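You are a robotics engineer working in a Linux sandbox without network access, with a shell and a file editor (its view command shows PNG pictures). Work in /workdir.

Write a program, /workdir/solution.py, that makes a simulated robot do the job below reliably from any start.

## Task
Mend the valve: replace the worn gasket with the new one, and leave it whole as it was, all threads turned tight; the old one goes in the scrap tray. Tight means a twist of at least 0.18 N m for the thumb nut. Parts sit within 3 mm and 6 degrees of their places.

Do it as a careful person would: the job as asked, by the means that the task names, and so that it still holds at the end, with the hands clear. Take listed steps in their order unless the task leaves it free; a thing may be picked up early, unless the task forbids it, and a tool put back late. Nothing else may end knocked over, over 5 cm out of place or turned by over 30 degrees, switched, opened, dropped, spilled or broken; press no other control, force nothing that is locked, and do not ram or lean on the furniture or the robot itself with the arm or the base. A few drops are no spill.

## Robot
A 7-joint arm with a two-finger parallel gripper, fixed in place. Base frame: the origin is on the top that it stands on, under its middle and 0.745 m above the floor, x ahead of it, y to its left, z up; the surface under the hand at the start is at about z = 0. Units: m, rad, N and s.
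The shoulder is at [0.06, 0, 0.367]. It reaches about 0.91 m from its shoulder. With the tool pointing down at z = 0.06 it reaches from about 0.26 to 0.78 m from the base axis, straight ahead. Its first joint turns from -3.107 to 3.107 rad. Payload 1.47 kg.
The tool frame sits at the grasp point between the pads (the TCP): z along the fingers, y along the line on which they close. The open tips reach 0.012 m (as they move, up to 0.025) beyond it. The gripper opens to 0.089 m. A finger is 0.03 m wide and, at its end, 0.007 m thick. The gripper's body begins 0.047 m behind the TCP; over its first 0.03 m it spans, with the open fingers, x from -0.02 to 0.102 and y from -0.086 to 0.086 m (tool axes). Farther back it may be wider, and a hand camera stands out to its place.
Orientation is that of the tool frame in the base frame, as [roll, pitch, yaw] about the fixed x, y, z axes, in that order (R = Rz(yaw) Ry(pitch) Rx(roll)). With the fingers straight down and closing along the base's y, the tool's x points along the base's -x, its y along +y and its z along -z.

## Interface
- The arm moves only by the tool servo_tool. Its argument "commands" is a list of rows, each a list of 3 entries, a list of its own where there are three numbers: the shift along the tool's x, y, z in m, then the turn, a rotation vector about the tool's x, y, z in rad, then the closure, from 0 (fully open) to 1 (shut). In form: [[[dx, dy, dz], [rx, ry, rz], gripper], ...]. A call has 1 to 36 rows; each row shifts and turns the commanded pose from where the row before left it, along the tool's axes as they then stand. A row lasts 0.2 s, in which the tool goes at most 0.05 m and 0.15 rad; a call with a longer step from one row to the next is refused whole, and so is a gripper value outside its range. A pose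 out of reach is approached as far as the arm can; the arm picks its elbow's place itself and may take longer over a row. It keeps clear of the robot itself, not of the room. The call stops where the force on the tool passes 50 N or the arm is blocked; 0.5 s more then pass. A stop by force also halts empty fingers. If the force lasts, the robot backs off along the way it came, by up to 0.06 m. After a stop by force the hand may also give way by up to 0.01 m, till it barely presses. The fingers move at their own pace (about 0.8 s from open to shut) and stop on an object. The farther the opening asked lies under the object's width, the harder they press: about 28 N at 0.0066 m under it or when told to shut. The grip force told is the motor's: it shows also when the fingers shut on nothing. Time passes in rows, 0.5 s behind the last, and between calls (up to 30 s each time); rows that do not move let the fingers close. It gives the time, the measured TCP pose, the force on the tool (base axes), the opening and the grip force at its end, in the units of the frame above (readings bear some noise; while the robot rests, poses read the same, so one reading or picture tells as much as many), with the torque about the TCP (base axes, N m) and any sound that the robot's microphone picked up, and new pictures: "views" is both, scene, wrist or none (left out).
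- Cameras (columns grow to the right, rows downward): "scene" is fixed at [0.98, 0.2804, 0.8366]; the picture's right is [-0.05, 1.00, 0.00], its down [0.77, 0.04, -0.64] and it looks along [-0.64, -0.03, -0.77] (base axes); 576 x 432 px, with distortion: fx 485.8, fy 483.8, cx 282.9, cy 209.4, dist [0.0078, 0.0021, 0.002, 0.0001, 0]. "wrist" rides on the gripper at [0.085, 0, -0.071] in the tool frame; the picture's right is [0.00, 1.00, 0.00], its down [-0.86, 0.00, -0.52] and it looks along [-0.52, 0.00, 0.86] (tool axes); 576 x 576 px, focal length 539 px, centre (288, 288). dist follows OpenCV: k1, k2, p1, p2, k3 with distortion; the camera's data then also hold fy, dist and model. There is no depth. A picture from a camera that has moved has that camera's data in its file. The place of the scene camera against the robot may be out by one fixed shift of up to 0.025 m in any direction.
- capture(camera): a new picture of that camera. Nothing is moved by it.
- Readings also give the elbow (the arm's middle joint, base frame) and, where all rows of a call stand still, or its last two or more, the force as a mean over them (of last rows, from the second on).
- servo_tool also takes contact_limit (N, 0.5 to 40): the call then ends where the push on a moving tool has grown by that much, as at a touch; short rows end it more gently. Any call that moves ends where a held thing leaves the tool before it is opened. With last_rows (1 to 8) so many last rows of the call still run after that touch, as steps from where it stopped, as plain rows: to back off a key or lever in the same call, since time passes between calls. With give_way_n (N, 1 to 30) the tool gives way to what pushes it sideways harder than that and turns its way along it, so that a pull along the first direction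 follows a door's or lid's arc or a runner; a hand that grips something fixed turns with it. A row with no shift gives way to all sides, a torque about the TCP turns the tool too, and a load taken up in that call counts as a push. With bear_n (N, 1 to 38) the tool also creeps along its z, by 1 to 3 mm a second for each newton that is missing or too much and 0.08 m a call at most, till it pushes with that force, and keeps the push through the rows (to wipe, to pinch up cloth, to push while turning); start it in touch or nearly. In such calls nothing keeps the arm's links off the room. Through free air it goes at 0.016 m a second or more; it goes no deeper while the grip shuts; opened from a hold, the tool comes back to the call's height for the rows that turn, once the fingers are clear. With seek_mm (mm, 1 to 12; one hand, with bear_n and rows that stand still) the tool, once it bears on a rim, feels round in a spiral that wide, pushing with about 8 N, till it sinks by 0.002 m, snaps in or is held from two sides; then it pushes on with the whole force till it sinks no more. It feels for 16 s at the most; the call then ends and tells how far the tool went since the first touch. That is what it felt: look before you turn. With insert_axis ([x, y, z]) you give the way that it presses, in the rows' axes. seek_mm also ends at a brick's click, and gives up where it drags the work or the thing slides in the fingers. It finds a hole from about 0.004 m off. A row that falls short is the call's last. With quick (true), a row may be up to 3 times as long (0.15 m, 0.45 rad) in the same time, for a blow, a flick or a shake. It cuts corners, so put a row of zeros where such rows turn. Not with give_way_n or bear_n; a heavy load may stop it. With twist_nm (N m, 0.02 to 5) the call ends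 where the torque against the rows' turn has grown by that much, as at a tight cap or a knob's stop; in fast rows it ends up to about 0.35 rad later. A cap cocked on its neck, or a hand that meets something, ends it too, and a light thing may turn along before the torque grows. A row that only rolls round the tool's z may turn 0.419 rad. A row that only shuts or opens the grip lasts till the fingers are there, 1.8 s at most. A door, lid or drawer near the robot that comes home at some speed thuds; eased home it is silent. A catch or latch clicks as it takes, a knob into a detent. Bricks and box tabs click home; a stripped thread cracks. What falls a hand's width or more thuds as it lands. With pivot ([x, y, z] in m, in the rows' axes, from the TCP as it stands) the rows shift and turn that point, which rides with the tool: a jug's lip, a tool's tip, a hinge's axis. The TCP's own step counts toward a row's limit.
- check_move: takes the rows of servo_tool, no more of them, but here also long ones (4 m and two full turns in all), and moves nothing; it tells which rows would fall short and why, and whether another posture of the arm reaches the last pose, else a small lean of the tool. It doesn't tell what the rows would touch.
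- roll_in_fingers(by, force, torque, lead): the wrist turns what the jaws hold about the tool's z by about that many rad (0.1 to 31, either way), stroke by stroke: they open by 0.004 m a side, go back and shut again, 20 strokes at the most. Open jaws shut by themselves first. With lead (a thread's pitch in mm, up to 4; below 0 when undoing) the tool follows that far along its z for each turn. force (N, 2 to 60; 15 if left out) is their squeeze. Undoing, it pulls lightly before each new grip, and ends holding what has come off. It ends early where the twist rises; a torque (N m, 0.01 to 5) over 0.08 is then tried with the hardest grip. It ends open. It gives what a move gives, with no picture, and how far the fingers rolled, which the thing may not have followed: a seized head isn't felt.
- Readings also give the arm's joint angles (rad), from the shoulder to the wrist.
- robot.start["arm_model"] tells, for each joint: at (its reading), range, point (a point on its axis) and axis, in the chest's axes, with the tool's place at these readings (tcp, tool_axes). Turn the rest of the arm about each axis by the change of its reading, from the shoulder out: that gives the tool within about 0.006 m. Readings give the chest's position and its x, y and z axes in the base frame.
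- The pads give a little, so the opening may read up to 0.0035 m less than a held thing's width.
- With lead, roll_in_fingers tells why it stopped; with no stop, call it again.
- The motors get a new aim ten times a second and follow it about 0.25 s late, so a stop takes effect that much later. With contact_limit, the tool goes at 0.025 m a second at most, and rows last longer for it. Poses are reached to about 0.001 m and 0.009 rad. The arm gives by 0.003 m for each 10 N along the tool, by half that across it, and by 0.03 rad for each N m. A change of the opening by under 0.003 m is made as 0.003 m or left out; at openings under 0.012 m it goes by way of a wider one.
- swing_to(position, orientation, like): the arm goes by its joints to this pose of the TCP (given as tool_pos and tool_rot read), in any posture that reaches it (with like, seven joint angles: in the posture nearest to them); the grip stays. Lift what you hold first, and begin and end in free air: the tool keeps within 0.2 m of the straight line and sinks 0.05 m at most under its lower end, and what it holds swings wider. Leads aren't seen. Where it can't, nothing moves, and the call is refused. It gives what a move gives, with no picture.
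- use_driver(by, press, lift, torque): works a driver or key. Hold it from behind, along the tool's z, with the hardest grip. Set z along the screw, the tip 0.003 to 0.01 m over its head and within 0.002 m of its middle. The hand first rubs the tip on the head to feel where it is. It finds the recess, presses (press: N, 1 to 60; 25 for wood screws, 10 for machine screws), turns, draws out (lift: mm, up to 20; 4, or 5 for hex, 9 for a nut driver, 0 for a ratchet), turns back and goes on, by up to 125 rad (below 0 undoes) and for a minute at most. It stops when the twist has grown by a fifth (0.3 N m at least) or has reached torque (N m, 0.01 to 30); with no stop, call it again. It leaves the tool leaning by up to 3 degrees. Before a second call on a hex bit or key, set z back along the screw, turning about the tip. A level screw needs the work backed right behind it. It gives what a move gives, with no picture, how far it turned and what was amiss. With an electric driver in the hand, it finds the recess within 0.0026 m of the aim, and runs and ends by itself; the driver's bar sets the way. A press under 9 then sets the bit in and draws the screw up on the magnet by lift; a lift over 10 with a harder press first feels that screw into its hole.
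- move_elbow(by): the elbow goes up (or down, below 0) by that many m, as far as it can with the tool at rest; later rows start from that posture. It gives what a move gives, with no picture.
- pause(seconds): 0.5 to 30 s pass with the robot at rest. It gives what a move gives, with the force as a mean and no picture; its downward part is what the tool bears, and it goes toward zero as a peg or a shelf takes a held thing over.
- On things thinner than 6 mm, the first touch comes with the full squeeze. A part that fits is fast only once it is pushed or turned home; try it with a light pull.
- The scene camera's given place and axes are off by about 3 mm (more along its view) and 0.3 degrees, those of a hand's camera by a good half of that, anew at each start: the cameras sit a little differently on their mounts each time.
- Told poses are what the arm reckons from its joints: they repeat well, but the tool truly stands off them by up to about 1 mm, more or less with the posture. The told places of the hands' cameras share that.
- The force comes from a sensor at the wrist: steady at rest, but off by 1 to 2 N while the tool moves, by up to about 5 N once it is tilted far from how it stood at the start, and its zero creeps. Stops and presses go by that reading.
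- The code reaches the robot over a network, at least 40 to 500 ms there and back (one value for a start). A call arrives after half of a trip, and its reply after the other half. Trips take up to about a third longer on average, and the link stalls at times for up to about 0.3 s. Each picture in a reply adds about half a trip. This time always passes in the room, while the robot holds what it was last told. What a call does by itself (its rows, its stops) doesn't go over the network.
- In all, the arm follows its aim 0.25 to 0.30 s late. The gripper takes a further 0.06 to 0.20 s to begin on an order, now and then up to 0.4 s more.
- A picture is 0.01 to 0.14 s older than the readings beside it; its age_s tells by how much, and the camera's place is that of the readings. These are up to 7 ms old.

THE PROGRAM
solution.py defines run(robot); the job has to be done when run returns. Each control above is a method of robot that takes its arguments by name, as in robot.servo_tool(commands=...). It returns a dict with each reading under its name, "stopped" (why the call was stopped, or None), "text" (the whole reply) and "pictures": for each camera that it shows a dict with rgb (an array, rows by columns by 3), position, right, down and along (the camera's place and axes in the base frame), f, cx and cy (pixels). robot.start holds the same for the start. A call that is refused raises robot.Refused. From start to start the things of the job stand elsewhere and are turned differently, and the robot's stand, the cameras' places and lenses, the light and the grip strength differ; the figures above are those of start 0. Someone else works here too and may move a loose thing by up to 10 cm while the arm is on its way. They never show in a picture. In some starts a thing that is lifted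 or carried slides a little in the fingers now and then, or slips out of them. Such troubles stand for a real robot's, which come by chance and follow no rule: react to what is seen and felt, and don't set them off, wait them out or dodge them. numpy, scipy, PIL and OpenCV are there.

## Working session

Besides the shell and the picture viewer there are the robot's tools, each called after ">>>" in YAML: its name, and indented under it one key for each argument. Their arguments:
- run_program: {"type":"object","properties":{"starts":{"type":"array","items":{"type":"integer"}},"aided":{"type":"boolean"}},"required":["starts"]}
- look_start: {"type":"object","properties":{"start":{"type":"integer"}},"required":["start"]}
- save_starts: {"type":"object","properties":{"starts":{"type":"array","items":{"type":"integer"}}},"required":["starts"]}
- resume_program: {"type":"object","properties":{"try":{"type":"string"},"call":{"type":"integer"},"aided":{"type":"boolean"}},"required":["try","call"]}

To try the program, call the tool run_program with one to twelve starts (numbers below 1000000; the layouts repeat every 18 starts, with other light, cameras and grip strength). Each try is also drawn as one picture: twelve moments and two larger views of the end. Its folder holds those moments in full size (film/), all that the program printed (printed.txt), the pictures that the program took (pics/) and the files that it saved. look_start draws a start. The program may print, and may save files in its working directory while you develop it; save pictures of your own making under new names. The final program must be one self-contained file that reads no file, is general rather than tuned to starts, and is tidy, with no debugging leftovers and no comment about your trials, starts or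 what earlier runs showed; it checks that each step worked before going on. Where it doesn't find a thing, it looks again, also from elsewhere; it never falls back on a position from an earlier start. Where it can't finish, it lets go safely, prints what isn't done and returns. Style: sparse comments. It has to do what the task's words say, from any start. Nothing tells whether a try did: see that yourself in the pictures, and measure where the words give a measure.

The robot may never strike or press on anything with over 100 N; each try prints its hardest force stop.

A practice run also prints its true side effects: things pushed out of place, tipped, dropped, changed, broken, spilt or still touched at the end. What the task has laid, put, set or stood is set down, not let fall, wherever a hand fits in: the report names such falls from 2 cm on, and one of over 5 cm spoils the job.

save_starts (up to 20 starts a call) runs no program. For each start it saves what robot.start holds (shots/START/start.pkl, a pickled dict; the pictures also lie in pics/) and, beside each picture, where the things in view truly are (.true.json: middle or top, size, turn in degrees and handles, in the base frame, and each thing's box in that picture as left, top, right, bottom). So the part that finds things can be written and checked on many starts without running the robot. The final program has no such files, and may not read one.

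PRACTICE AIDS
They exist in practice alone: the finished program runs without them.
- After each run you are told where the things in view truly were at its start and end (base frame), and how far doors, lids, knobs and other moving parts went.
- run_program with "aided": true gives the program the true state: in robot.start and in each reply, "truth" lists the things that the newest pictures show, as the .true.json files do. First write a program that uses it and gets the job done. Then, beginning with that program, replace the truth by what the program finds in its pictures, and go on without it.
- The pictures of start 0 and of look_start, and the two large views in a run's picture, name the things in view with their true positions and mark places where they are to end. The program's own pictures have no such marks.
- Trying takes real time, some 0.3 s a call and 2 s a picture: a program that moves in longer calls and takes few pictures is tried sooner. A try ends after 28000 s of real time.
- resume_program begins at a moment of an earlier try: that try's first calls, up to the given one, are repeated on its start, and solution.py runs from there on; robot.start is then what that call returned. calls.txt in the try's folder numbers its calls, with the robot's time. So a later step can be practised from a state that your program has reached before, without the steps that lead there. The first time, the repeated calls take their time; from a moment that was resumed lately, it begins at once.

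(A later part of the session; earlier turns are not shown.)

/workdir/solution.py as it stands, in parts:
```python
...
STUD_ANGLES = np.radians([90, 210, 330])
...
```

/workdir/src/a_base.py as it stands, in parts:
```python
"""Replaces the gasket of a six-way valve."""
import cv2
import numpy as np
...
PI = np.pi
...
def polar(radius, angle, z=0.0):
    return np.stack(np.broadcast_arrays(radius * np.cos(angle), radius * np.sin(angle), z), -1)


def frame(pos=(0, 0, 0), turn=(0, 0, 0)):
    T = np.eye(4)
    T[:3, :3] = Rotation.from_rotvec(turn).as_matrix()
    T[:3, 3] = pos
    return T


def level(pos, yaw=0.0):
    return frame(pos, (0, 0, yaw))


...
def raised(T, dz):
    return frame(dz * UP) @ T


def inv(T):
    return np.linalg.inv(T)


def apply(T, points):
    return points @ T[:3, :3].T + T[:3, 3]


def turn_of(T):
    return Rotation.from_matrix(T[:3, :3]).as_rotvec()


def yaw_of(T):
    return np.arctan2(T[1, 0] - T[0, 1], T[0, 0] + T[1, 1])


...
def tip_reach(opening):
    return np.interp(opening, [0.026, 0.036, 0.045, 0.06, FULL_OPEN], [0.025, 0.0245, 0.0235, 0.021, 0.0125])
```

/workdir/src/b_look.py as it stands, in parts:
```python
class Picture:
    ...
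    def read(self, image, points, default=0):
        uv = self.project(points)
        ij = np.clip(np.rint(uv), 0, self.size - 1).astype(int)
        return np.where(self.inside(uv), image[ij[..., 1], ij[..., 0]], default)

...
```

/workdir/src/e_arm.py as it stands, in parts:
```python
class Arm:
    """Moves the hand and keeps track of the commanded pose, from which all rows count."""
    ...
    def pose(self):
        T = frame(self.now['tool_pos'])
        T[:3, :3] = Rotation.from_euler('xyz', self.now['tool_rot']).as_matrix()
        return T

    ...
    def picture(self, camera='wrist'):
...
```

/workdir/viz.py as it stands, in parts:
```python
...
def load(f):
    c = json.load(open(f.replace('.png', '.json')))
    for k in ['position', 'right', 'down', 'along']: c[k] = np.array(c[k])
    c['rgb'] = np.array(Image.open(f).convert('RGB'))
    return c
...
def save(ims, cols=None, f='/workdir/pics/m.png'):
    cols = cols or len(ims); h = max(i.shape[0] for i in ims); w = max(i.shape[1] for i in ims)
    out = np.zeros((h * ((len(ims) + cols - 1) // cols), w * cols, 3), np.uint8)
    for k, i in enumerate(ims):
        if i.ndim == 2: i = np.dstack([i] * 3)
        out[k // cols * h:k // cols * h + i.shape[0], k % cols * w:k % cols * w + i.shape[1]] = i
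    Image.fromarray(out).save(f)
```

View /workdir/pics/m.png

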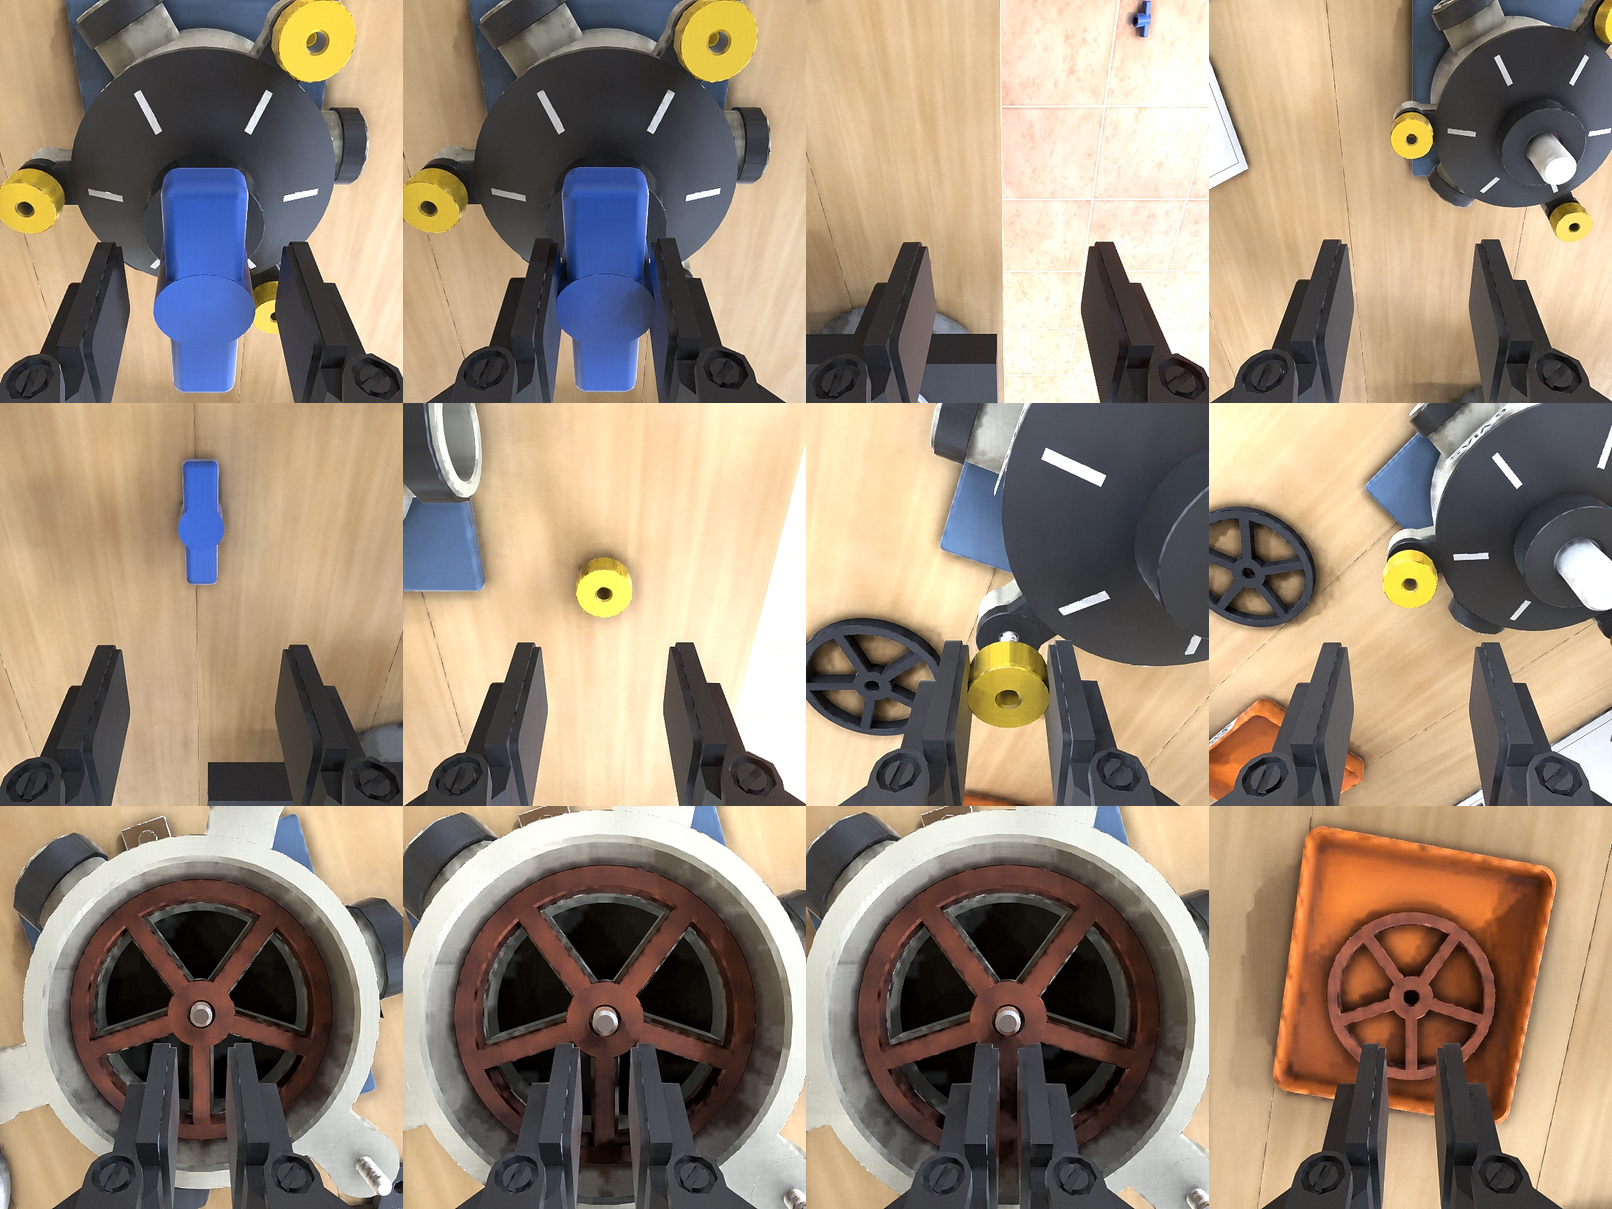

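```bash
cd /workdir && cat > dev.py <<'EOF'
import glob, json, pickle, sys, time
import numpy as np, cv2
from PIL import Image
SRC = sorted(glob.glob('/workdir/src/[a-z]_*.py'))
for f in SRC:
    exec(compile(open(f).read(), f, 'exec'))
from viz import save, gam
MOUNT = np.eye(4); MOUNT[:3] = np.array([[0, 1, 0], [-0.856, 0, -0.517], [-0.517, 0, 0.856], [0.085, 0, -0.071]]).T
def pic(f, opening=0.0888):
    c = json.load(open(f.replace('.png', '.json')))
    c['rgb'] = np.array(Image.open(f).convert('RGB'))
    p = Picture(c)
    if 'wrist' in f: p.hand, p.opening = p.told @ inv(MOUNT), opening
    return p
def rp(run, n, opening=0.0888):
    return pic(glob.glob(f'/workdir/runs/{run:03d}_*/pics/{n:03d}_wrist.png')[0], opening)
def things(s):
    out = {}
    for c in ('scene', 'wrist'):
        for t in json.load(open(f'/workdir/shots/{s % 18}/pics/000_{c}.true.json'))['things']:
            out.setdefault(t['name'], t)
    return out
def show(T): return np.round(T[:3, 3] * 1000, 1).tolist(), np.round(np.degrees([T[2, 1], -T[2, 0], yaw_of(T)]), 1).tolist()
EOF
python - <<'EOF'
exec(open('/workdir/dev.py').read())
for s in range(18):
    d = pickle.load(open(f'shots/{s}/start.pkl','rb'))
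    class R: start=d
    a = Arm(R)
    p = Picture(d['pictures']['wrist'])
    M = inv(a.pose) @ p.told
    print(s, np.round(M[:3,3],4), np.round(M[:3,2],3), np.round(M[:3,0],3), p.focal, p.centre, d['pictures']['wrist'].get('dist'), np.round(a.pose[:3,3],3), p.size)
print(d.keys(), d['pictures']['wrist'].keys())
EOF
```

```text
0 [ 0.0848  0.0005 -0.0714] [-0.517  0.     0.856] [-0.001  1.    -0.001] [539.4 539.4] [288. 288.] None [0.136 0.433 0.352] [576 576]
1 [ 0.0859  0.0006 -0.0713] [-0.517 -0.     0.856] [0.    1.    0.001] [539.4 539.4] [288. 288.] None [0.383 0.372 0.361] [576 576]
2 [ 0.0853  0.0011 -0.0717] [-0.519 -0.001  0.855] [-0.003  1.    -0.   ] [539.4 539.4] [288. 288.] None [0.416 0.295 0.343] [576 576]
3 [ 0.0838  0.0004 -0.0715] [-0.517 -0.001  0.856] [-0.001  1.     0.   ] [539.4 539.4] [288. 288.] None [0.182 0.351 0.411] [576 576]
4 [ 0.0853 -0.001  -0.0712] [-0.517  0.001  0.856] [ 0.001  1.    -0.   ] [539.4 539.4] [288. 288.] None [0.386 0.368 0.388] [576 576]
5 [ 0.0858  0.0004 -0.0706] [-0.518  0.001  0.856] [ 0.001  1.    -0.   ] [539.4 539.4] [288. 288.] None [ 0.094 -0.413  0.378] [576 576]
6 [ 0.0845 -0.0005 -0.0714] [-0.517 -0.     0.856] [-0.001  1.    -0.001] [539.4 539.4] [288. 288.] None [0.387 0.254 0.379] [576 576]
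7 [ 0.0856  0.0005 -0.0715] [-0.515 -0.     0.857] [-0.  1. -0.] [539.4 539.4] [288. 288.] None [0.37  0.127 0.38 ] [576 576]
8 [ 0.0862 -0.0003 -0.0714] [-0.517 -0.001  0.856] [0.    1.    0.001] [539.4 539.4] [288. 288.] None [0.361 0.29  0.391] [576 576]
9 [ 0.0851 -0.001  -0.0714] [-0.516  0.     0.857] [-0.  1.  0.] [539.4 539.4] [288. 288.] None [ 0.188 -0.421  0.418] [576 576]
10 [ 0.0861 -0.0007 -0.0713] [-0.517  0.     0.856] [ 0.001  1.    -0.   ] [539.4 539.4] [288. 288.] None [0.34  0.133 0.413] [576 576]
11 [ 0.0853 -0.0008 -0.0715] [-0.519 -0.002  0.855] [-0.001  1.     0.002] [539.4 539.4] [288. 288.] None [ 0.411 -0.213  0.387] [576 576]
12 [ 0.0844  0.0004 -0.0714] [-0.518 -0.001  0.856] [-0.     1.     0.001] [539.4 539.4] [288. 288.] None [0.388 0.253 0.43 ] [576 576]
13 [ 0.0843 -0.0002 -0.0713] [-0.518  0.     0.856] [-0.001  1.    -0.   ] [539.4 539.4] [288. 288.] None [0.399 0.299 0.354] [576 576]
14 [ 0.0845 -0.0007 -0.0714] [-0.517 -0.     0.856] [-0.002  1.    -0.001] [539.4 539.4] [288. 288.] None [0.23  0.338 0.43 ] [576 576]
15 [ 0.0843 -0.0001 -0.0715] [-0.516  0.     0.856] [ 0.     1.    -0.001] [539.4 539.4] [288. 288.] None [ 0.33  -0.233  0.424] [576 576]
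16 [ 0.0849 -0.0012 -0.0715] [-0.517  0.001  0.856] [-0.001  1.    -0.002] [539.4 539.4] [288. 288.] None [0.456 0.077 0.329] [576 576]
17 [ 0.0852  0.0006 -0.0713] [-0.516  0.002  0.856] [ 0.001  1.    -0.002] [539.4 539.4] [288. 288.] None [0.368 0.133 0.378] [576 576]
dict_keys(['stopped', 'text', 'time_s', 'tool_pos', 'tool_rot', 'force', 'wrist_torque', 'gripper_width', 'grip_force', 'joint angles', 'elbow', 'chest position', 'chest axes', 'pictures', 'arm_model']) dict_keys(['position', 'right', 'down', 'along', 'f', 'cx', 'cy', 'age_s', 'rgb'])
```

```bash
cd /workdir && cat > src/b_look.py <<'EOF'


def ramp(value, low, high):
    return np.clip((value - low) / (high - low), 0, 1)


def blobs(mask, least):
    count, _, stats, middles = cv2.connectedComponentsWithStats(mask.astype(np.uint8))
    return [middles[k] for k in np.argsort(-stats[:, 4]) if k and stats[k, 4] >= least]


def sample(image, uv):
    uv = uv.astype(np.float32)
    return cv2.remap(image, uv[..., 0], uv[..., 1], cv2.INTER_LINEAR, borderMode=cv2.BORDER_REPLICATE)


class Picture:
    def __init__(self, data, hand=None, opening=None):
        self.rgb = np.asarray(data['rgb'], np.uint8)
        self.told = np.eye(4)
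        self.told[:3] = np.array([data['right'], data['down'], data['along'], data['position']]).T
        self.eye = self.told
        self.focal = np.array([data['f'], data.get('fy', data['f'])])
        self.centre = np.array([data['cx'], data['cy']])
        self.size = np.array(self.rgb.shape[1::-1])
        self.hand, self.opening = hand, opening
        self.colours = {}
        if np.any(data.get('dist', 0)):
            K = np.array([[self.focal[0], 0, self.centre[0]], [0, self.focal[1], self.centre[1]], [0, 0, 1]])
            self.rgb = cv2.undistort(self.rgb, K, np.array(data['dist'], float))
        self.smooth = cv2.GaussianBlur(self.rgb.astype(np.float32), (0, 0), 0.8)

    def project(self, points, eye=None):
        eye = self.eye if eye is None else eye
        q = (points - eye[:3, 3]) @ eye[:3, :3]
        return q[..., :2] / np.maximum(q[..., 2:], 1e-3) * self.focal + self.centre - 0.5

    def rays(self, uv):
        flat = (np.asarray(uv) + 0.5 - self.centre) / self.focal
        return flat @ self.eye[:3, :2].T + self.eye[:3, 2]

    def unproject(self, uv, z):
        ray = self.rays(uv)
        return self.eye[:3, 3] + ray * (z - self.eye[2, 3]) / np.minimum(ray[..., 2:], -1e-3)

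    def pixel(self, image, uv, default=0):
        ij = np.rint(uv).astype(int)
        inside = np.all((ij >= 0) & (ij < self.size), -1)
        ij[~inside] = 0
        return np.where(inside, image[ij[..., 1], ij[..., 0]], default)

    def read(self, image, points, default=0):
        return self.pixel(image, self.project(points), default)

    @cached_property
    def clear(self):
        """The pixels that are off the border and not covered by the fingers."""
        mask = np.zeros(self.rgb.shape[:2], np.uint8)
        mask[4:-4, 4:-4] = 1
        if self.hand is not None:
            tip = tip_reach(self.opening)
            for side in (-1, 1):
                for half, near, far, end in FINGER:
                    corners = list(product((-half, half), side * (self.opening / 2 + np.array([near, far])),
                                           (tip + end, tip - 0.065)))
                    uv = self.project(apply(self.hand, np.array(corners)))
                    cv2.fillConvexPoly(mask, cv2.convexHull(np.rint(uv).astype(np.int32)), 0)
        return mask > 0

    def colour(self, name):
        """How surely each pixel has that colour, from 0 to 1."""
        if name not in self.colours:
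            self.colours[name] = COLOURS[name](*cv2.split(self.smooth)).astype(np.float32)
        return self.colours[name]


def top(r, g, b):
    return np.maximum(np.maximum(r, g), b) + 12


COLOURS = {
    'yellow': lambda r, g, b: ramp((np.minimum(r, g) - b) / top(r, g, b), 0.36, 0.48),
    'blue': lambda r, g, b: ramp((b - np.maximum(r, g)) / top(r, g, b), 0.25, 0.4),
}
FINGER = [(0.016, -0.0005, 0.009, 0.001), (0.016, 0.005, 0.018, -0.016), (0.02, 0.005, 0.04, -0.034)]
EOF
sed -i 's/^import cv2$/from functools import cached_property\nfrom itertools import product\n\nimport cv2/' src/a_base.py && head -12 src/a_base.py
cat > /tmp/a.py <<'EOF'
exec(open('/workdir/dev.py').read())
ims=[]
for p in [rp(6,70,0.026), rp(5,9,0.03), rp(9,291,0.007), rp(8,214,0.0456), rp(8,244), rp(6,59,0.06)]:
    im = gam(p.rgb).copy()
    cs,_ = cv2.findContours(p.clear.astype(np.uint8), cv2.RETR_LIST, cv2.CHAIN_APPROX_NONE)
    cv2.drawContours(im, cs, -1, (0,255,0), 1)
    ims.append(im[288:])
save(ims,2)
EOF
python /tmp/a.py
```

```text
"""Replaces the gasket of a six-way valve."""
from functools import cached_property
from itertools import product

import cv2
import numpy as np
from scipy.spatial.transform import Rotation

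PI = np.pi
UP = np.array([0.0, 0.0, 1.0])
FULL_OPEN = 0.0888
LENS = np.array([0.085, 0.0, -0.071])
```

View /workdir/pics/m.png

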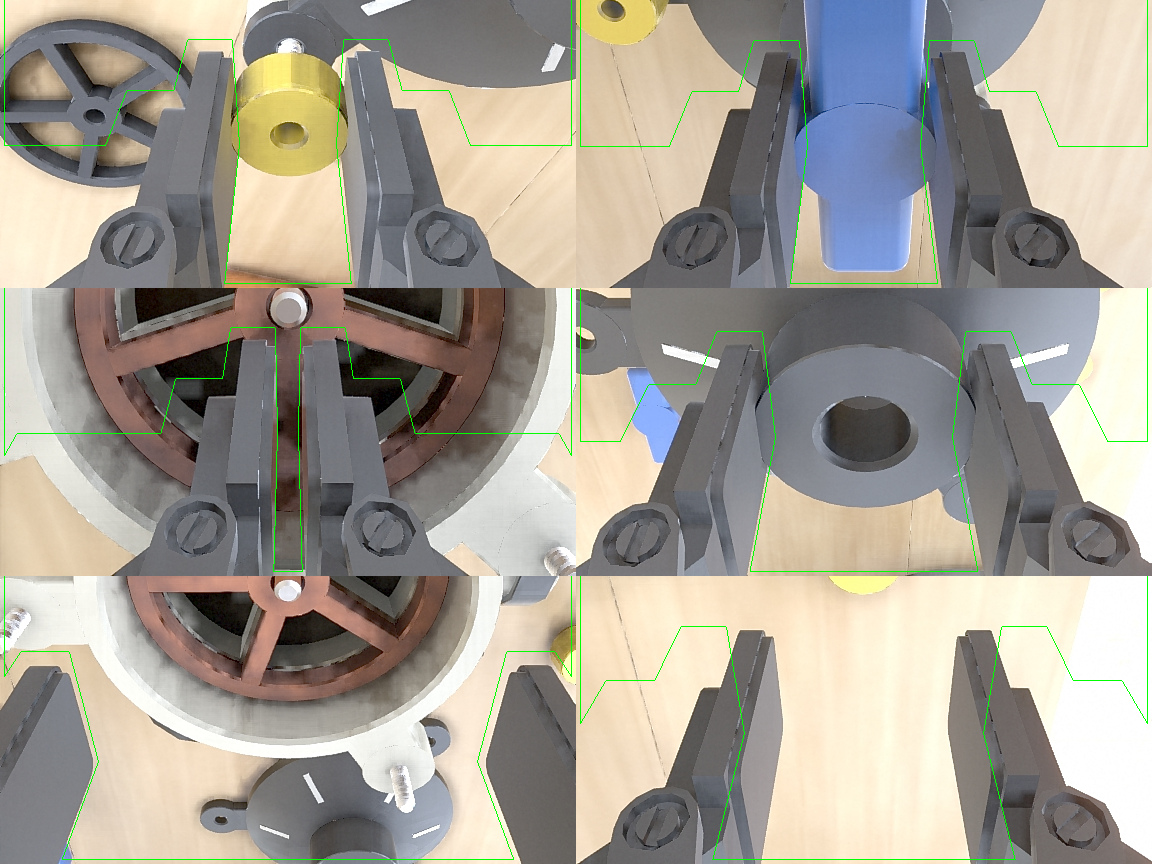

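```bash
cd /workdir && sed -i 's/^FINGER = .*/FINGER = [(0.0155, -0.0002, 0.0085, 0.0), (0.011, 0.005, 0.015, -0.017), (0.014, 0.005, 0.032, -0.042)]/' src/b_look.py && cat >> dev.py <<'EOF'
def valve_truth(s):
    t = things(s)['valve handle']; return level([*t['centre'][:2], 0], np.radians(t['yaw']))
def survey(s, run=17):
    return [pic(f) for f in sorted(glob.glob(f'/workdir/runs/{run:03d}_start{s}/pics/*_wrist.png'))[1:]]
EOF
cat > /tmp/a.py <<'EOF'
exec(open('/workdir/dev.py').read())
np.set_printoptions(linewidth=200, precision=2, suppress=True)
for s in range(12):
    V = valve_truth(s); th = things(s)
    G = level(th['new gasket']['centre'], np.radians(th['new gasket']['yaw']))
    tr = th['valve scrap']['top']
    a = np.linspace(0, 6.28, 60)
    pts = dict(wood=apply(V, polar(0.125, a, 0)), nut=apply(V, polar(0.076, STUD_ANGLES, .105)[:,None]+polar(0.009,a)).reshape(-1,3), handle=apply(V, polar(0.01,a,0.163)), lid=apply(V, polar(0.056,a,0.087)), gasket=apply(G, polar(0.0465,a,0.004)), tray=tr+polar(0.03,a), floor=apply(V, np.stack([a/10-0.3, 0*a-0.3, 0*a],-1)))
    for p in survey(s)[1::2]:
        out = []
        for k, P in pts.items():
            uv = p.project(P); ok = p.pixel(p.clear, uv, False)
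            if ok.sum() < 5: out.append(f'{k} ' + ' '*11); continue
            c = np.median(sample(p.smooth, uv[ok][None])[0], 0)
            out.append(f'{k} {c[0]:3.0f} {c[1]:3.0f} {c[2]:3.0f}')
        print(f'{s:2d}', ' | '.join(out))
EOF
python /tmp/a.py
```

```text
Traceback (most recent call last):
  File "/tmp/a.py", line 8, in <module>
    pts = dict(wood=apply(V, polar(0.125, a, 0)), nut=apply(V, polar(0.076, STUD_ANGLES, .105)[:,None]+polar(0.009,a)).reshape(-1,3), handle=apply(V, polar(0.01,a,0.163)), lid=apply(V, polar(0.056,a,0.087)), gasket=apply(G, polar(0.0465,a,0.004)), tray=tr+polar(0.03,a), floor=apply(V, np.stack([a/10-0.3, 0*a-0.3, 0*a],-1)))
                                                                            ^^^^^^^^^^^
NameError: name 'STUD_ANGLES' is not defined
```

```bash
cd /workdir && cat > src/c_parts.py <<'EOF'


STUD_ANGLES = np.radians([90, 210, 330])
STUD_CIRCLE = 0.076
EOF
python /tmp/a.py
```

```text
 0 wood 118  94  67 | nut 136 110  29 | handle  33  54 108 | lid  31  29  31 | gasket             | tray             | floor            
 0 wood 110  88  67 | nut 126 100  24 | handle  26  49 101 | lid  28  29  30 | gasket  30  29  29 | tray 121  61  25 | floor 156 146 131
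 1 wood 190 158 131 | nut 228 190  65 | handle  62 104 216 | lid  61  61  67 | gasket             | tray             | floor            
 1 wood 197 164 129 | nut 217 183  58 | handle  48  92 201 | lid  54  58  66 | gasket  56  56  65 | tray 193 102  53 | floor 254 245 238
 2 wood 170 143 100 | nut 200 165  50 | handle  55  89 170 | lid  52  51  49 | gasket  40  40  42 | tray             | floor            
 2 wood 145 120  87 | nut 165 136  38 | handle  38  68 139 | lid  40  40  40 | gasket  37  37  38 | tray 148  74  34 | floor 219 218 204
 3 wood 176 142  98 | nut 201 163  48 | handle  58  88 162 | lid  50  47  47 | gasket             | tray             | floor            
 3 wood 160 128  90 | nut 179 146  41 | handle  43  75 150 | lid  45  43  42 | gasket  48  46  43 | tray             | floor 251 240 208
 4 wood 236 191 132 | nut 174 142  42 | handle  49  75 144 | lid  48  47  43 | gasket             | tray             | floor            
 4 wood 252 204 143 | nut 196 162  49 | handle  46  80 159 | lid  55  65  63 | gasket  47  46  47 | tray 164  82  42 | floor 255 255 225
 5 wood 139 112  78 | nut 156 128  39 | handle  43  64 121 | lid  38  37  35 | gasket  36  32  28 | tray             | floor            
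 5 wood 137 109  79 | nut 153 121  42 | handle  41  63 119 | lid  46  44  41 | gasket  68  56  42 | tray             | floor 254 229 205
 6 wood 165 129  86 | nut 204 162  46 | handle  56  85 162 | lid  50  46  43 | gasket  47  44  45 | tray             | floor            
 6 wood 154 121  87 | nut 173 137  36 | handle  44  73 146 | lid  43  41  42 | gasket  32  31  32 | tray             | floor 245 238 218
 7 wood 178 146 104 | nut 202 164  50 | handle  53  87 168 | lid  52  50  50 | gasket             | tray             | floor            
 7 wood 146 117  85 | nut 183 147  39 | handle  42  74 148 | lid  44  42  43 | gasket  43  42  42 | tray 143  70  36 | floor 254 231 198
 8 wood 183 144  99 | nut 208 162  58 | handle  61  95 181 | lid  61  57  54 | gasket             | tray             | floor            
 8 wood 157 122  91 | nut 184 146  44 | handle  47  78 155 | lid  48  45  46 | gasket  68  58  52 | tray 189  92  36 | floor 254 252 219
 9 wood 159 139 109 | nut 195 172  53 | handle  48  85 176 | lid  47  53  58 | gasket             | tray             | floor            
 9 wood 154 136 109 | nut 175 157  50 | handle  43  81 169 | lid  44  49  52 | gasket  47  52  60 | tray             | floor 237 222 210
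10 wood 165 128  90 | nut 197 157  44 | handle  53  83 159 | lid  51  46  42 | gasket             | tray             | floor            
10 wood 170 134  97 | nut 191 152  43 | handle  49  82 160 | lid  50  50  50 | gasket  58  51  49 | tray 170  84  38 | floor 254 254 234
11 wood 178 154 111 | nut 211 183  54 | handle  50  88 186 | lid  49  51  60 | gasket  49  52  58 | tray             | floor            
11 wood 204 180 150 | nut 203 175  71 | handle  53  95 202 | lid  54  65  72 | gasket  38  40  45 | tray             | floor 254 254 251
```

```bash
cd /workdir && python - <<'EOF'
s = open('src/b_look.py').read()
i = s.index('def top(r, g, b)')
s = s[:i] + '''def excess(a, b, rgb):
    return (a - b) / (np.maximum.reduce(rgb) + 12)


def colour_map(name, rgb):
    """Rises by about 1 from other things to a thing of that colour."""
    r, g, b = rgb
    if name == 'yellow':
        return ramp(excess(np.minimum(r, g), b, rgb), 0.33, 0.48)
    if name == 'blue':
        return ramp(excess(b, np.maximum(r, g), rgb), 0.25, 0.4)
    if name == 'dark':
        return -np.log(r + g + b + 30) / 0.5
    if name == 'white':
        return np.log(b + 10) / 0.35
    warm, sunny = ramp(excess(r, g, rgb), 0.22, 0.36), ramp(excess(g, b, rgb), 0.11, 0.19)
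    return warm * (sunny if name == 'orange' else 1 - sunny)
'''
s = s.replace('''        """How surely each pixel has that colour, from 0 to 1."""
''', '').replace("COLOURS[name](*cv2.split(self.smooth)).astype(np.float32)", "colour_map(name, cv2.split(self.smooth * self.balance)).astype(np.float32)")
s = s.replace("        self.colours = {}\n", "        self.balance = np.ones(3, np.float32)\n        self.colours = {}\n")
s = s.replace("\n\ndef ramp(", "\n\n# Boxes round a finger: half width, inner and outer face from the pad, end from the tip.\nFINGER = [(0.0155, -0.0002, 0.0085, 0.0), (0.011, 0.005, 0.015, -0.017), (0.014, 0.005, 0.032, -0.042)]\n\n\ndef ramp(", 1)
open('src/b_look.py', 'w').write(s)
EOF
cat > src/c_fit.py <<'EOF'


class Solid:
    """A tube (size: its radius) or a box (size: its half sides), upright in its frame."""

    def __init__(self, colour, low, high, size, hole=0.0, at=np.eye(4)):
        self.colour, self.low, self.high, self.size, self.hole, self.at = colour, low, high, size, hole, at
        self.round = np.isscalar(size)

    def moved(self, T):
        return Solid(self.colour, self.low, self.high, self.size, self.hole, T @ self.at)

    @cached_property
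    def rims(self):
        if self.round:
            return [circle(r, z) for r in (self.size, self.hole) if r for z in (self.low, self.high)]
        x, y = self.size
        corners = np.array(list(product((-x, x), (-y, y), (self.low, self.high))))
        return [segment(a, b) for a, b in combinations(corners, 2) if np.sum(a != b) == 1]

    def edges(self, eye):
        """Points on the lines that may show as edges from there, and the lines' directions."""
        lines = list(self.rims)
        x, y, _ = apply(inv(self.at), eye)
        if self.round and np.hypot(x, y) > self.size:
            for angle in np.arctan2(y, x) + np.array([-1, 1]) * np.arccos(self.size / np.hypot(x, y)):
                lines.append(segment(polar(self.size, angle, self.low), polar(self.size, angle, self.high)))
        points, along = (np.concatenate(a) for a in zip(*lines))
        return apply(self.at, points), along @ self.at[:3, :3].T

    def depth(self, eye, rays):
        start, rays = apply(inv(self.at), eye), rays @ self.at[:3, :3] + 1e-12
        spans = [np.sort((np.array([self.low, self.high]) - start[2]) / rays[:, 2:], 1).T]
        if self.round:
            spans.append(chord(start, rays, self.size))
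        else:
            spans += [np.sort((np.array([-h, h]) - start[k]) / rays[:, k:k + 1], 1).T for k, h in enumerate(self.size)]
        enter, leave = np.max([s[0] for s in spans], 0), np.min([s[1] for s in spans], 0)
        if self.hole:
            a, b = chord(start, rays, self.hole)
            enter = np.where((a < enter) & (enter < b), b, enter)
        return np.where((enter < leave) & (enter > 0), enter, np.inf)


def circle(radius, z):
    angles = np.linspace(0, 2 * PI, int(2 * PI * radius / 0.002), endpoint=False)
    return polar(radius, angles, z), polar(1.0, angles + PI / 2)


def segment(a, b):
    length = np.linalg.norm(b - a)
    share = (np.arange(int(length / 0.002) + 1) + 0.5) / (int(length / 0.002) + 1)
    return a + share[:, None] * (b - a), np.tile((b - a) / length, (len(share), 1))


def chord(start, rays, radius):
    square = np.sum(rays[:, :2] ** 2, 1)
    middle = -rays[:, :2] @ start[:2] / square
    half = np.sqrt(np.maximum(middle ** 2 - (start[:2] @ start[:2] - radius ** 2) / square, 0))
    return middle - half, middle + half


def outline(picture, solids, T):
    """The visible colour borders: points in the model's frame, outward image normals and colours."""
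    eye = apply(inv(T), picture.eye[:3, 3])
    edges = [s.edges(eye) for s in solids if s.colour]
    points, along = (np.concatenate(a) for a in zip(*edges))
    own = np.repeat([s.colour for s in solids if s.colour], [len(e[0]) for e in edges])
    uv = picture.project(apply(T, points))
    normal = (picture.project(apply(T, points + 1e-4 * along)) - uv)[:, ::-1] * [1, -1]
    normal /= np.linalg.norm(normal, axis=1, keepdims=True) + 1e-12
    distance = (apply(T, points) - picture.eye[:3, 3]) @ picture.eye[:3, 2]
    names = np.array([s.colour for s in solids] + [''])
    inside = []
    for side in (-0.3, 0.3):
        rays = picture.rays(uv + side * normal) @ T[:3, :3]
        depths = np.array([s.depth(eye, rays) for s in solids] + [distance + 1])
        inside.append((names[depths.argmin(0)] == own, depths.min(0) - distance))
    (same_a, gap_a), (same_b, gap_b) = inside
    keep = (same_a != same_b) & (np.abs(np.where(same_a, gap_a, gap_b)) < 0.004) & (np.minimum(gap_a, gap_b) > -0.004)
    keep &= picture.pixel(picture.clear, uv, False)
    return points[keep], (normal * np.where(same_a, 1, -1)[:, None])[keep], own[keep]


def colour_along(picture, colours, uv):
    """Each colour's map at that colour's rows of uv."""
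    values = np.zeros(uv.shape[:-1], np.float32)
    for name in set(colours):
        values[colours == name] = sample(picture.colour(name), uv[colours == name])
    return values


def match_edges(picture, solids, T, reach):
    """For each point of the outline, the nearby edge in the picture and how sure it is."""
    points, normal, colours = outline(picture, solids, T)
    if not len(points):
        return points, normal, normal, np.zeros(0)
    steps = np.arange(-reach - 2, reach + 2.1, 0.5)
    uv = picture.project(apply(T, points))
    lines = uv[:, None] + steps[:, None] * normal[:, None]
    shade, rgb = colour_along(picture, colours, lines), sample(picture.smooth, lines)
    sure = np.clip(shade[:, :-8] - shade[:, 8:], 0, 1)
    slope = np.linalg.norm(rgb[:, 2:] - rgb[:, :-2], axis=-1)
    best = np.argmax(np.sqrt(slope[:, 3:-3]) * sure * np.exp(-0.5 * (steps[4:-4] / reach) ** 2), 1)
    rows = np.arange(len(points))
    a, b, c = (slope[rows, best + k] for k in (2, 3, 4))
    offset = steps[best + 4] + np.clip(0.25 * (a - c) / np.minimum(a - 2 * b + c, -1e-3), -0.5, 0.5)
    return points, normal, uv + offset[:, None] * normal, sure[rows, best]


Fit = namedtuple('Fit', 'quality pose lens')


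def fit(pictures, solids, guess, spread, about=None, lens_spread=np.zeros(6), reach=8):
    """The pose at which the model's outline lies on the pictures' edges.

    spread: how far the guess may be off along and around the axes of the frame about.
    """
    about = guess if about is None else about
    scale = np.concatenate([spread, lens_spread])
    free = np.flatnonzero(scale)
    lens = inv(pictures[0].told) @ pictures[0].eye

    def poses(x):
        d = np.zeros(12)
        d[free] = x * scale[free]
        return about @ frame(d[:3], d[3:6]) @ inv(about) @ guess, lens @ frame(d[6:9], d[9:])

    def misses(x):
        T, error = poses(x)
        return np.concatenate([np.sum((p.project(apply(T, points), p.told @ error) - found) * normal, 1)
                               for p, (points, normal, found, _) in zip(pictures, matches)])

    x = np.zeros(len(free))
    for span in (reach, reach, 0.7 * reach, 0.5 * reach, 3, 2, 2):
        matches = [match_edges(p, solids, poses(x)[0], int(max(span, 2))) for p in pictures]
        sure = np.concatenate([m[3] for m in matches])
        if sure.sum() < 8:
            return Fit(0.0, guess, lens)
        miss = misses(x)
        J = np.stack([(misses(x + 0.01 * step) - miss) / 0.01 for step in np.eye(len(x))], 1)
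        change = np.zeros(len(x))
        for tolerance in np.geomspace(span, max(span / 4, 0.7), 4):
            weight = sure / (1 + ((miss + J @ change) / tolerance) ** 2) ** 2 * 100 * len(pictures) / len(sure)
            change = -np.linalg.solve(J.T * weight @ J + np.eye(len(x)), J.T * weight @ miss + x)
        x = x + change
    return Fit(np.sum(sure * (np.abs(misses(x)) < 1.5)) / max(len(sure), 25), *poses(x))


def search(picture, solids, guess, reach, turns):
    """The best of a grid of level shifts and turns of the guess, with its score."""
    steps = np.arange(-reach, reach + 1e-4, 0.002)
    shifts = np.array([(x, y, 0) for x in steps for y in steps])
    width = np.clip(0.0015 * picture.focal[0] / np.linalg.norm(guess[:3, 3] - picture.eye[:3, 3]), 1.5, 6)
    best = -1, guess
    for turn in turns:
        T = level(guess[:3, 3], turn) @ frame(-guess[:3, 3]) @ guess
        points, normal, colours = outline(picture, solids, T)
        if len(points) < 15:
            continue
        some = np.linspace(0, len(points) - 1, min(len(points), 150)).astype(int)
        uv = picture.project(apply(T, points[some])[:, None] + shifts)
        inner, outer = (colour_along(picture, colours[some], uv + s * normal[some, None]) for s in (-width, width))
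        score = np.clip(inner - outer, -0.3, 1).mean(0)
        if score.max() > best[0]:
            best = score.max(), frame(shifts[score.argmax()]) @ T
    return best
EOF
sed -i 's/^from itertools import product/from itertools import combinations, product/; s/^from functools import cached_property/from collections import namedtuple\nfrom functools import cached_property/' src/a_base.py
cat > src/d_parts.py <<'EOF'


STUD_ANGLES = np.radians([90, 210, 330])
STUD_CIRCLE = 0.076
SPOKE_ANGLES = np.radians(90 + 72 * np.arange(5))


def spread_round(angles, solids):
    return [s.moved(level((0, 0, 0), a)) for a in angles for s in solids]


def gasket_shape(colour):
    spoke = Solid(colour, 0, 0.009, (0.017, 0.0035), at=frame((0.028, 0, 0)))
    return [Solid(colour, 0, 0.009, 0.05, 0.043), Solid(colour, 0, 0.009, 0.013, 0.0048),
            *spread_round(SPOKE_ANGLES, [spoke])]


NUT = [Solid('yellow', 0, 0.007, 0.008, 0.003), Solid('yellow', 0.007, 0.019, 0.013, 0.003)]
HANDLE = [Solid('blue', 0, 0.035, 0.015), Solid('blue', 0.021, 0.034, (0.0415, 0.0105))]
LID = [Solid('dark', 0, 0.006, 0.06, 0.01), Solid('dark', 0.006, 0.04, 0.023, 0.01),
       *spread_round(STUD_ANGLES, [Solid('dark', 0, 0.006, 0.012, 0.004, frame((STUD_CIRCLE, 0, 0))),
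                                   Solid('dark', 0, 0.006, (0.005, 0.009), at=frame((0.064, 0, 0)))]),
       *spread_round(np.radians(range(30, 360, 60)),
                     [Solid('white', 0, 0.0002, (0.008, 0.0015), at=frame((0.044, 0, 0.014), (0, 0.45, 0)))])]
ROTOR = [Solid('white', 0, 0.007, 0.05), Solid('', 0.007, 0.031, 0.014), Solid('red', 0.031, 0.037, 0.017),
         Solid('', 0.037, 0.085, 0.009)]
TRAY = [Solid('orange', 0, 0.022, (0.075, 0.07))]
EOF
cat >> dev.py <<'EOF'
def overlay(p, solids, T, zoom=2, size=None, g=0.7):
    pts, n, col = outline(p, solids, T)
    uv = p.project(apply(T, pts))
    im = cv2.resize(gam(p.rgb, g), None, fx=zoom, fy=zoom, interpolation=cv2.INTER_CUBIC)
    for q in (uv + 0.5) * zoom - 0.5:
        cv2.circle(im, (int(round(q[0] * 16)), int(round(q[1] * 16))), 16, (0, 255, 0), -1, cv2.LINE_AA, 4)
    if size and len(uv):
        c = np.clip(((uv.min(0) + uv.max(0)) / 2 * zoom).astype(int), size // 2, np.array(im.shape[1::-1]) - size // 2)
        im = im[c[1] - size // 2:c[1] + size // 2, c[0] - size // 2:c[0] + size // 2]
    return im
def placed(solids, T): return [s.moved(T) for s in solids]
EOF
cat > /tmp/a.py <<'EOF'
exec(open('/workdir/dev.py').read())
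np.set_printoptions(linewidth=200, precision=2, suppress=True)
V = level((0.5, 0.085, 0))
sp = np.array([.003,.003,.0005,0,0,.05])
ims=[]
for p, m, T in [(rp(8,202,0.06), LID, raised(V,.08)), (rp(8,204,0.06), LID, raised(V,.08)), (rp(8,206,0.06), LID, raised(V,.08)), (rp(5,7,0.05), HANDLE, raised(V,.128)), (rp(8,222), ROTOR, raised(V,.063)), (rp(8,242), gasket_shape('red'), raised(V,.054))]:
    t=time.time(); f = fit([p], m, T, sp); print(f.quality, show(f.pose), time.time()-t)
    ims.append(overlay(p, m, f.pose, 1))
save(ims,3)
EOF
python /tmp/a.py
```

```text
0.63216585 ([501.0, 84.7, 80.5], [0.0, -0.0, 0.1]) 0.07418298721313477
0.5661365 ([500.7, 84.5, 80.3], [0.0, -0.0, 0.1]) 0.06905174255371094
0.59603536 ([500.8, 85.0, 80.3], [0.0, -0.0, 0.1]) 0.06891536712646484
0.43333116 ([499.1, 84.7, 127.0], [0.0, -0.0, -0.1]) 0.014337778091430664
0.569273 ([495.8, 84.9, 62.0], [0.0, -0.0, 0.0]) 0.02293562889099121
0.6895705 ([500.8, 84.2, 53.5], [0.0, -0.0, 0.1]) 0.036695241928100586
```

View /workdir/pics/m.png

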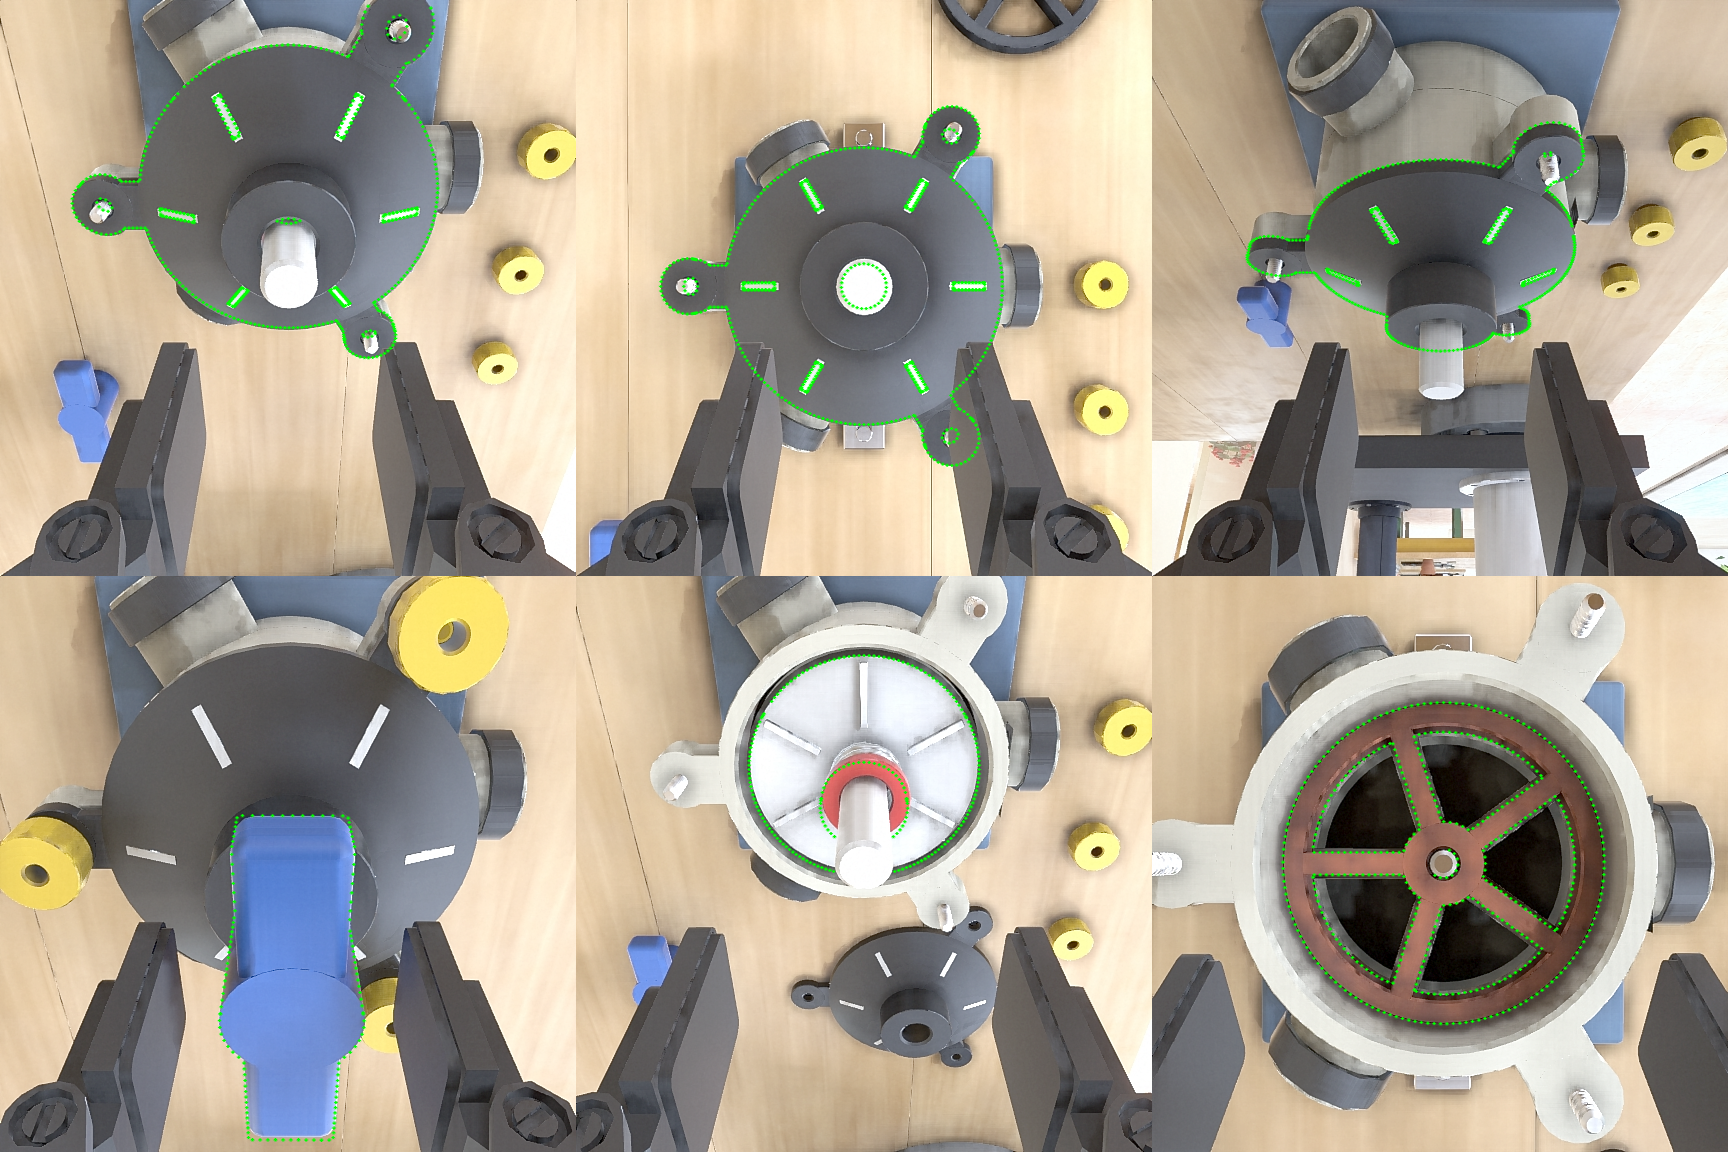

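```bash
cd /workdir && cat > /tmp/a.py <<'EOF'
exec(open('/workdir/dev.py').read())
np.set_printoptions(linewidth=200, precision=2, suppress=True)
VALVE = placed(LID, frame((0,0,.08))) + placed(HANDLE, frame((0,0,.128))) + [s.moved(frame(p)) for p in polar(.076, STUD_ANGLES, .0862) for s in NUT]
for s in range(12):
    V = valve_truth(s); ps = survey(s)
    if s in (5, 9): ps = ps[1:3]
    d = pickle.load(open(f'shots/{s}/start.pkl','rb'))
    class R: start=d
    M = inv(Arm(R).pose) @ Picture(d['pictures']['wrist']).told
    N = MOUNT.copy(); N[:3,:3] = Rotation.from_matrix(N[:3,:3]).as_matrix(); N[2,3] = -0.0714
    E = inv(M) @ N
    t=time.time()
    f = fit(ps, VALVE, V, [.003,.003,.0002,0,0,.05], lens_spread=[.0015]*3+[.003]*3)
    print(s, round(f.quality,2), show(inv(V) @ f.pose), 'lens', f.lens[:3,3]*1000, turn_of(f.lens)*1000, 'nominal', E[:3,3]*1000, turn_of(E)*1000, round(time.time()-t,1))
EOF
python /tmp/a.py
```

```text
0 0.73 ([1.4, 0.9, 0.0], [0.0, -0.0, -0.2]) lens [-0.13 -0.03  0.19] [-0.78 -0.49 -0.27] nominal [-0.51 -0.17 -0.1 ] [-0.09 -0.5  -0.9 ] 0.5
1 0.76 ([0.2, 0.9, 0.0], [0.0, -0.0, -0.0]) lens [ 0.09 -0.31  1.84] [-0.97  0.52  0.22] nominal [-0.61  0.82  0.38] [-0.22  0.27  0.75] 0.5
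2 0.76 ([0.3, 1.2, -0.0], [0.0, -0.0, -0.2]) lens [-0.5  -0.05 -0.28] [ 0.09 -0.93 -0.34] nominal [-1.12  0.13  0.46] [ 1.86  1.15 -2.65] 0.5
3 0.5 ([0.9, -0.5, -0.0], [0.0, -0.0, -0.0]) lens [0.95 0.3  0.15] [-1.44  1.84  0.55] nominal [-0.39 -1.08 -0.54] [ 0.58  1.   -0.69] 0.5
4 0.63 ([-1.6, -0.6, 0.0], [0.0, -0.0, -0.2]) lens [-0.19 -0.78  0.44] [2.79 0.45 0.24] nominal [ 0.96  0.36 -0.02] [-0.41 -0.72  1.13] 0.5
5 0.37 ([0.7, 0.7, -0.0], [0.0, -0.0, -0.1]) lens [-0.04  1.21  0.2 ] [-1.72 -0.32 -0.19] nominal [-0.41  1.1  -0.27] [ 0.81 -0.78  0.47] 0.3
6 0.73 ([0.6, -0.6, -0.0], [0.0, -0.0, 0.0]) lens [ 0.17 -0.12 -0.91] [1.12 1.   0.49] nominal [ 0.48 -0.43 -0.26] [-0.    0.25 -1.29] 0.5
7 0.75 ([-0.3, 1.9, -0.0], [0.0, -0.0, -0.2]) lens [-0.13  0.   -0.39] [ 0.12 -0.14 -0.01] nominal [-0.52  0.44  0.35] [-2.81  0.06 -0.09] 0.5
8 0.44 ([-1.3, -0.7, -0.0], [0.0, -0.0, -0.1]) lens [-1.05  0.36 -0.38] [-0.52 -2.09 -0.68] nominal [0.31 1.03 0.62] [-0.45  0.56  0.53] 0.5
9 0.73 ([1.0, -0.3, 0.0], [0.0, -0.0, -0.1]) lens [ 0.89 -0.17  0.05] [0.19 1.5  0.37] nominal [0.98 0.06 0.  ] [-1.19  0.02 -0.07] 0.3
10 0.68 ([-2.4, 0.1, 0.0], [0.0, -0.0, 0.0]) lens [-0.44  0.67  0.66] [-1.63 -0.15  0.13] nominal [0.69 0.99 0.48] [-0.08 -0.51  0.5 ] 0.5
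11 0.64 ([0.4, -1.5, 0.0], [0.0, -0.0, 0.1]) lens [-0.78 -0.31  0.47] [ 2.19 -1.44 -0.43] nominal [0.81 0.2  0.24] [ 1.75  1.99 -0.25] 0.5
```

```bash
cd /workdir && cat > /tmp/a.py <<'EOF'
exec(open('/workdir/dev.py').read())
np.set_printoptions(linewidth=200, precision=2, suppress=True)
VALVE = placed(LID, frame((0,0,.08))) + placed(HANDLE, frame((0,0,.128))) + [s.moved(frame(p)) for p in polar(.076, STUD_ANGLES, .0862) for s in NUT]
ims=[]
for s in range(12):
    V = valve_truth(s); ps = survey(s)
    if s in (5, 9): ps = ps[1:3]
    out=[]
    for p in ps:
        f = fit([p], VALVE, V, [.003,.003,.003,0,0,.05])
        D = inv(V) @ f.pose
        out.append(f'q{f.quality:.2f} ' + ' '.join(f'{v*1000:5.1f}' for v in D[:3,3]) + f' {np.degrees(yaw_of(D)):4.1f}')
        if s in (3,5) and len(ims) < 6: ims.append(overlay(p, VALVE, f.pose, 2, 560))
    print(f'{s:2d}', ' | '.join(out))
save(ims,3)
EOF
python /tmp/a.py
```

```text
 0 q0.78   0.9   0.6   0.9 -0.3 | q0.78   1.4   0.3   0.2 -0.3 | q0.68   1.4   0.8  -1.1 -0.2 | q0.68   1.3   1.3   0.3 -0.3
 1 q0.77  -0.1  -0.4   2.6 -0.0 | q0.80   1.5   0.5   2.2 -0.2 | q0.71   0.4   2.1   2.0  0.1 | q0.71  -0.7   1.0   1.1 -0.1
 2 q0.82  -0.5   1.7  -0.2 -0.2 | q0.81  -0.4   0.5   0.1 -0.2 | q0.72   1.2   0.8   0.2 -0.2 | q0.72   1.0   1.6  -0.7 -0.2
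 3 q0.81   2.4  -3.9   0.7 -0.0 | q0.73   3.5   0.8   0.7  0.0 | q0.67  -0.3   2.5   0.2  0.0 | q0.73  -2.0  -2.1   0.2 -0.0
 4 q0.82  -0.7   1.0   2.0 -0.1 | q0.71  -3.2   0.2   2.2 -0.2 | q0.70  -2.2  -1.6   2.6 -0.0 | q0.72   0.4  -1.8   1.4 -0.1
 5 q0.78   2.8  -2.8   0.4  0.0 | q0.70   4.1   3.0   0.0  0.1
 6 q0.80   1.9  -0.2  -0.9  0.0 | q0.76   0.2   0.4  -0.9 -0.0 | q0.70  -0.5  -0.7  -0.0  0.0 | q0.70   1.2  -1.9  -1.5  0.0
 7 q0.82  -0.6   2.2  -0.3 -0.2 | q0.78  -0.5   1.7   0.0 -0.2 | q0.72  -0.4   1.8  -0.4 -0.2 | q0.75   0.4   1.6  -1.2 -0.3
 8 q0.79  -4.9  -0.5   0.5  0.0 | q0.71  -1.8  -4.2  -0.1  0.0 | q0.68   2.2  -1.1  -0.2  0.1 | q0.72  -0.7   2.8  -0.4  0.0
 9 q0.79   2.2   1.0   0.5 -0.1 | q0.71  -0.4   0.7   0.7 -0.1
10 q0.79  -4.3  -1.6   2.0  0.0 | q0.72  -0.5  -1.7   1.6  0.1 | q0.68  -0.2   1.9   1.5  0.2 | q0.71  -4.0   1.6   1.0  0.1
11 q0.78  -0.0   0.7   1.9  0.1 | q0.78  -1.6  -2.1   2.0  0.1 | q0.68   0.5  -3.5   1.6  0.1 | q0.73   2.7  -1.1   1.6  0.1
```

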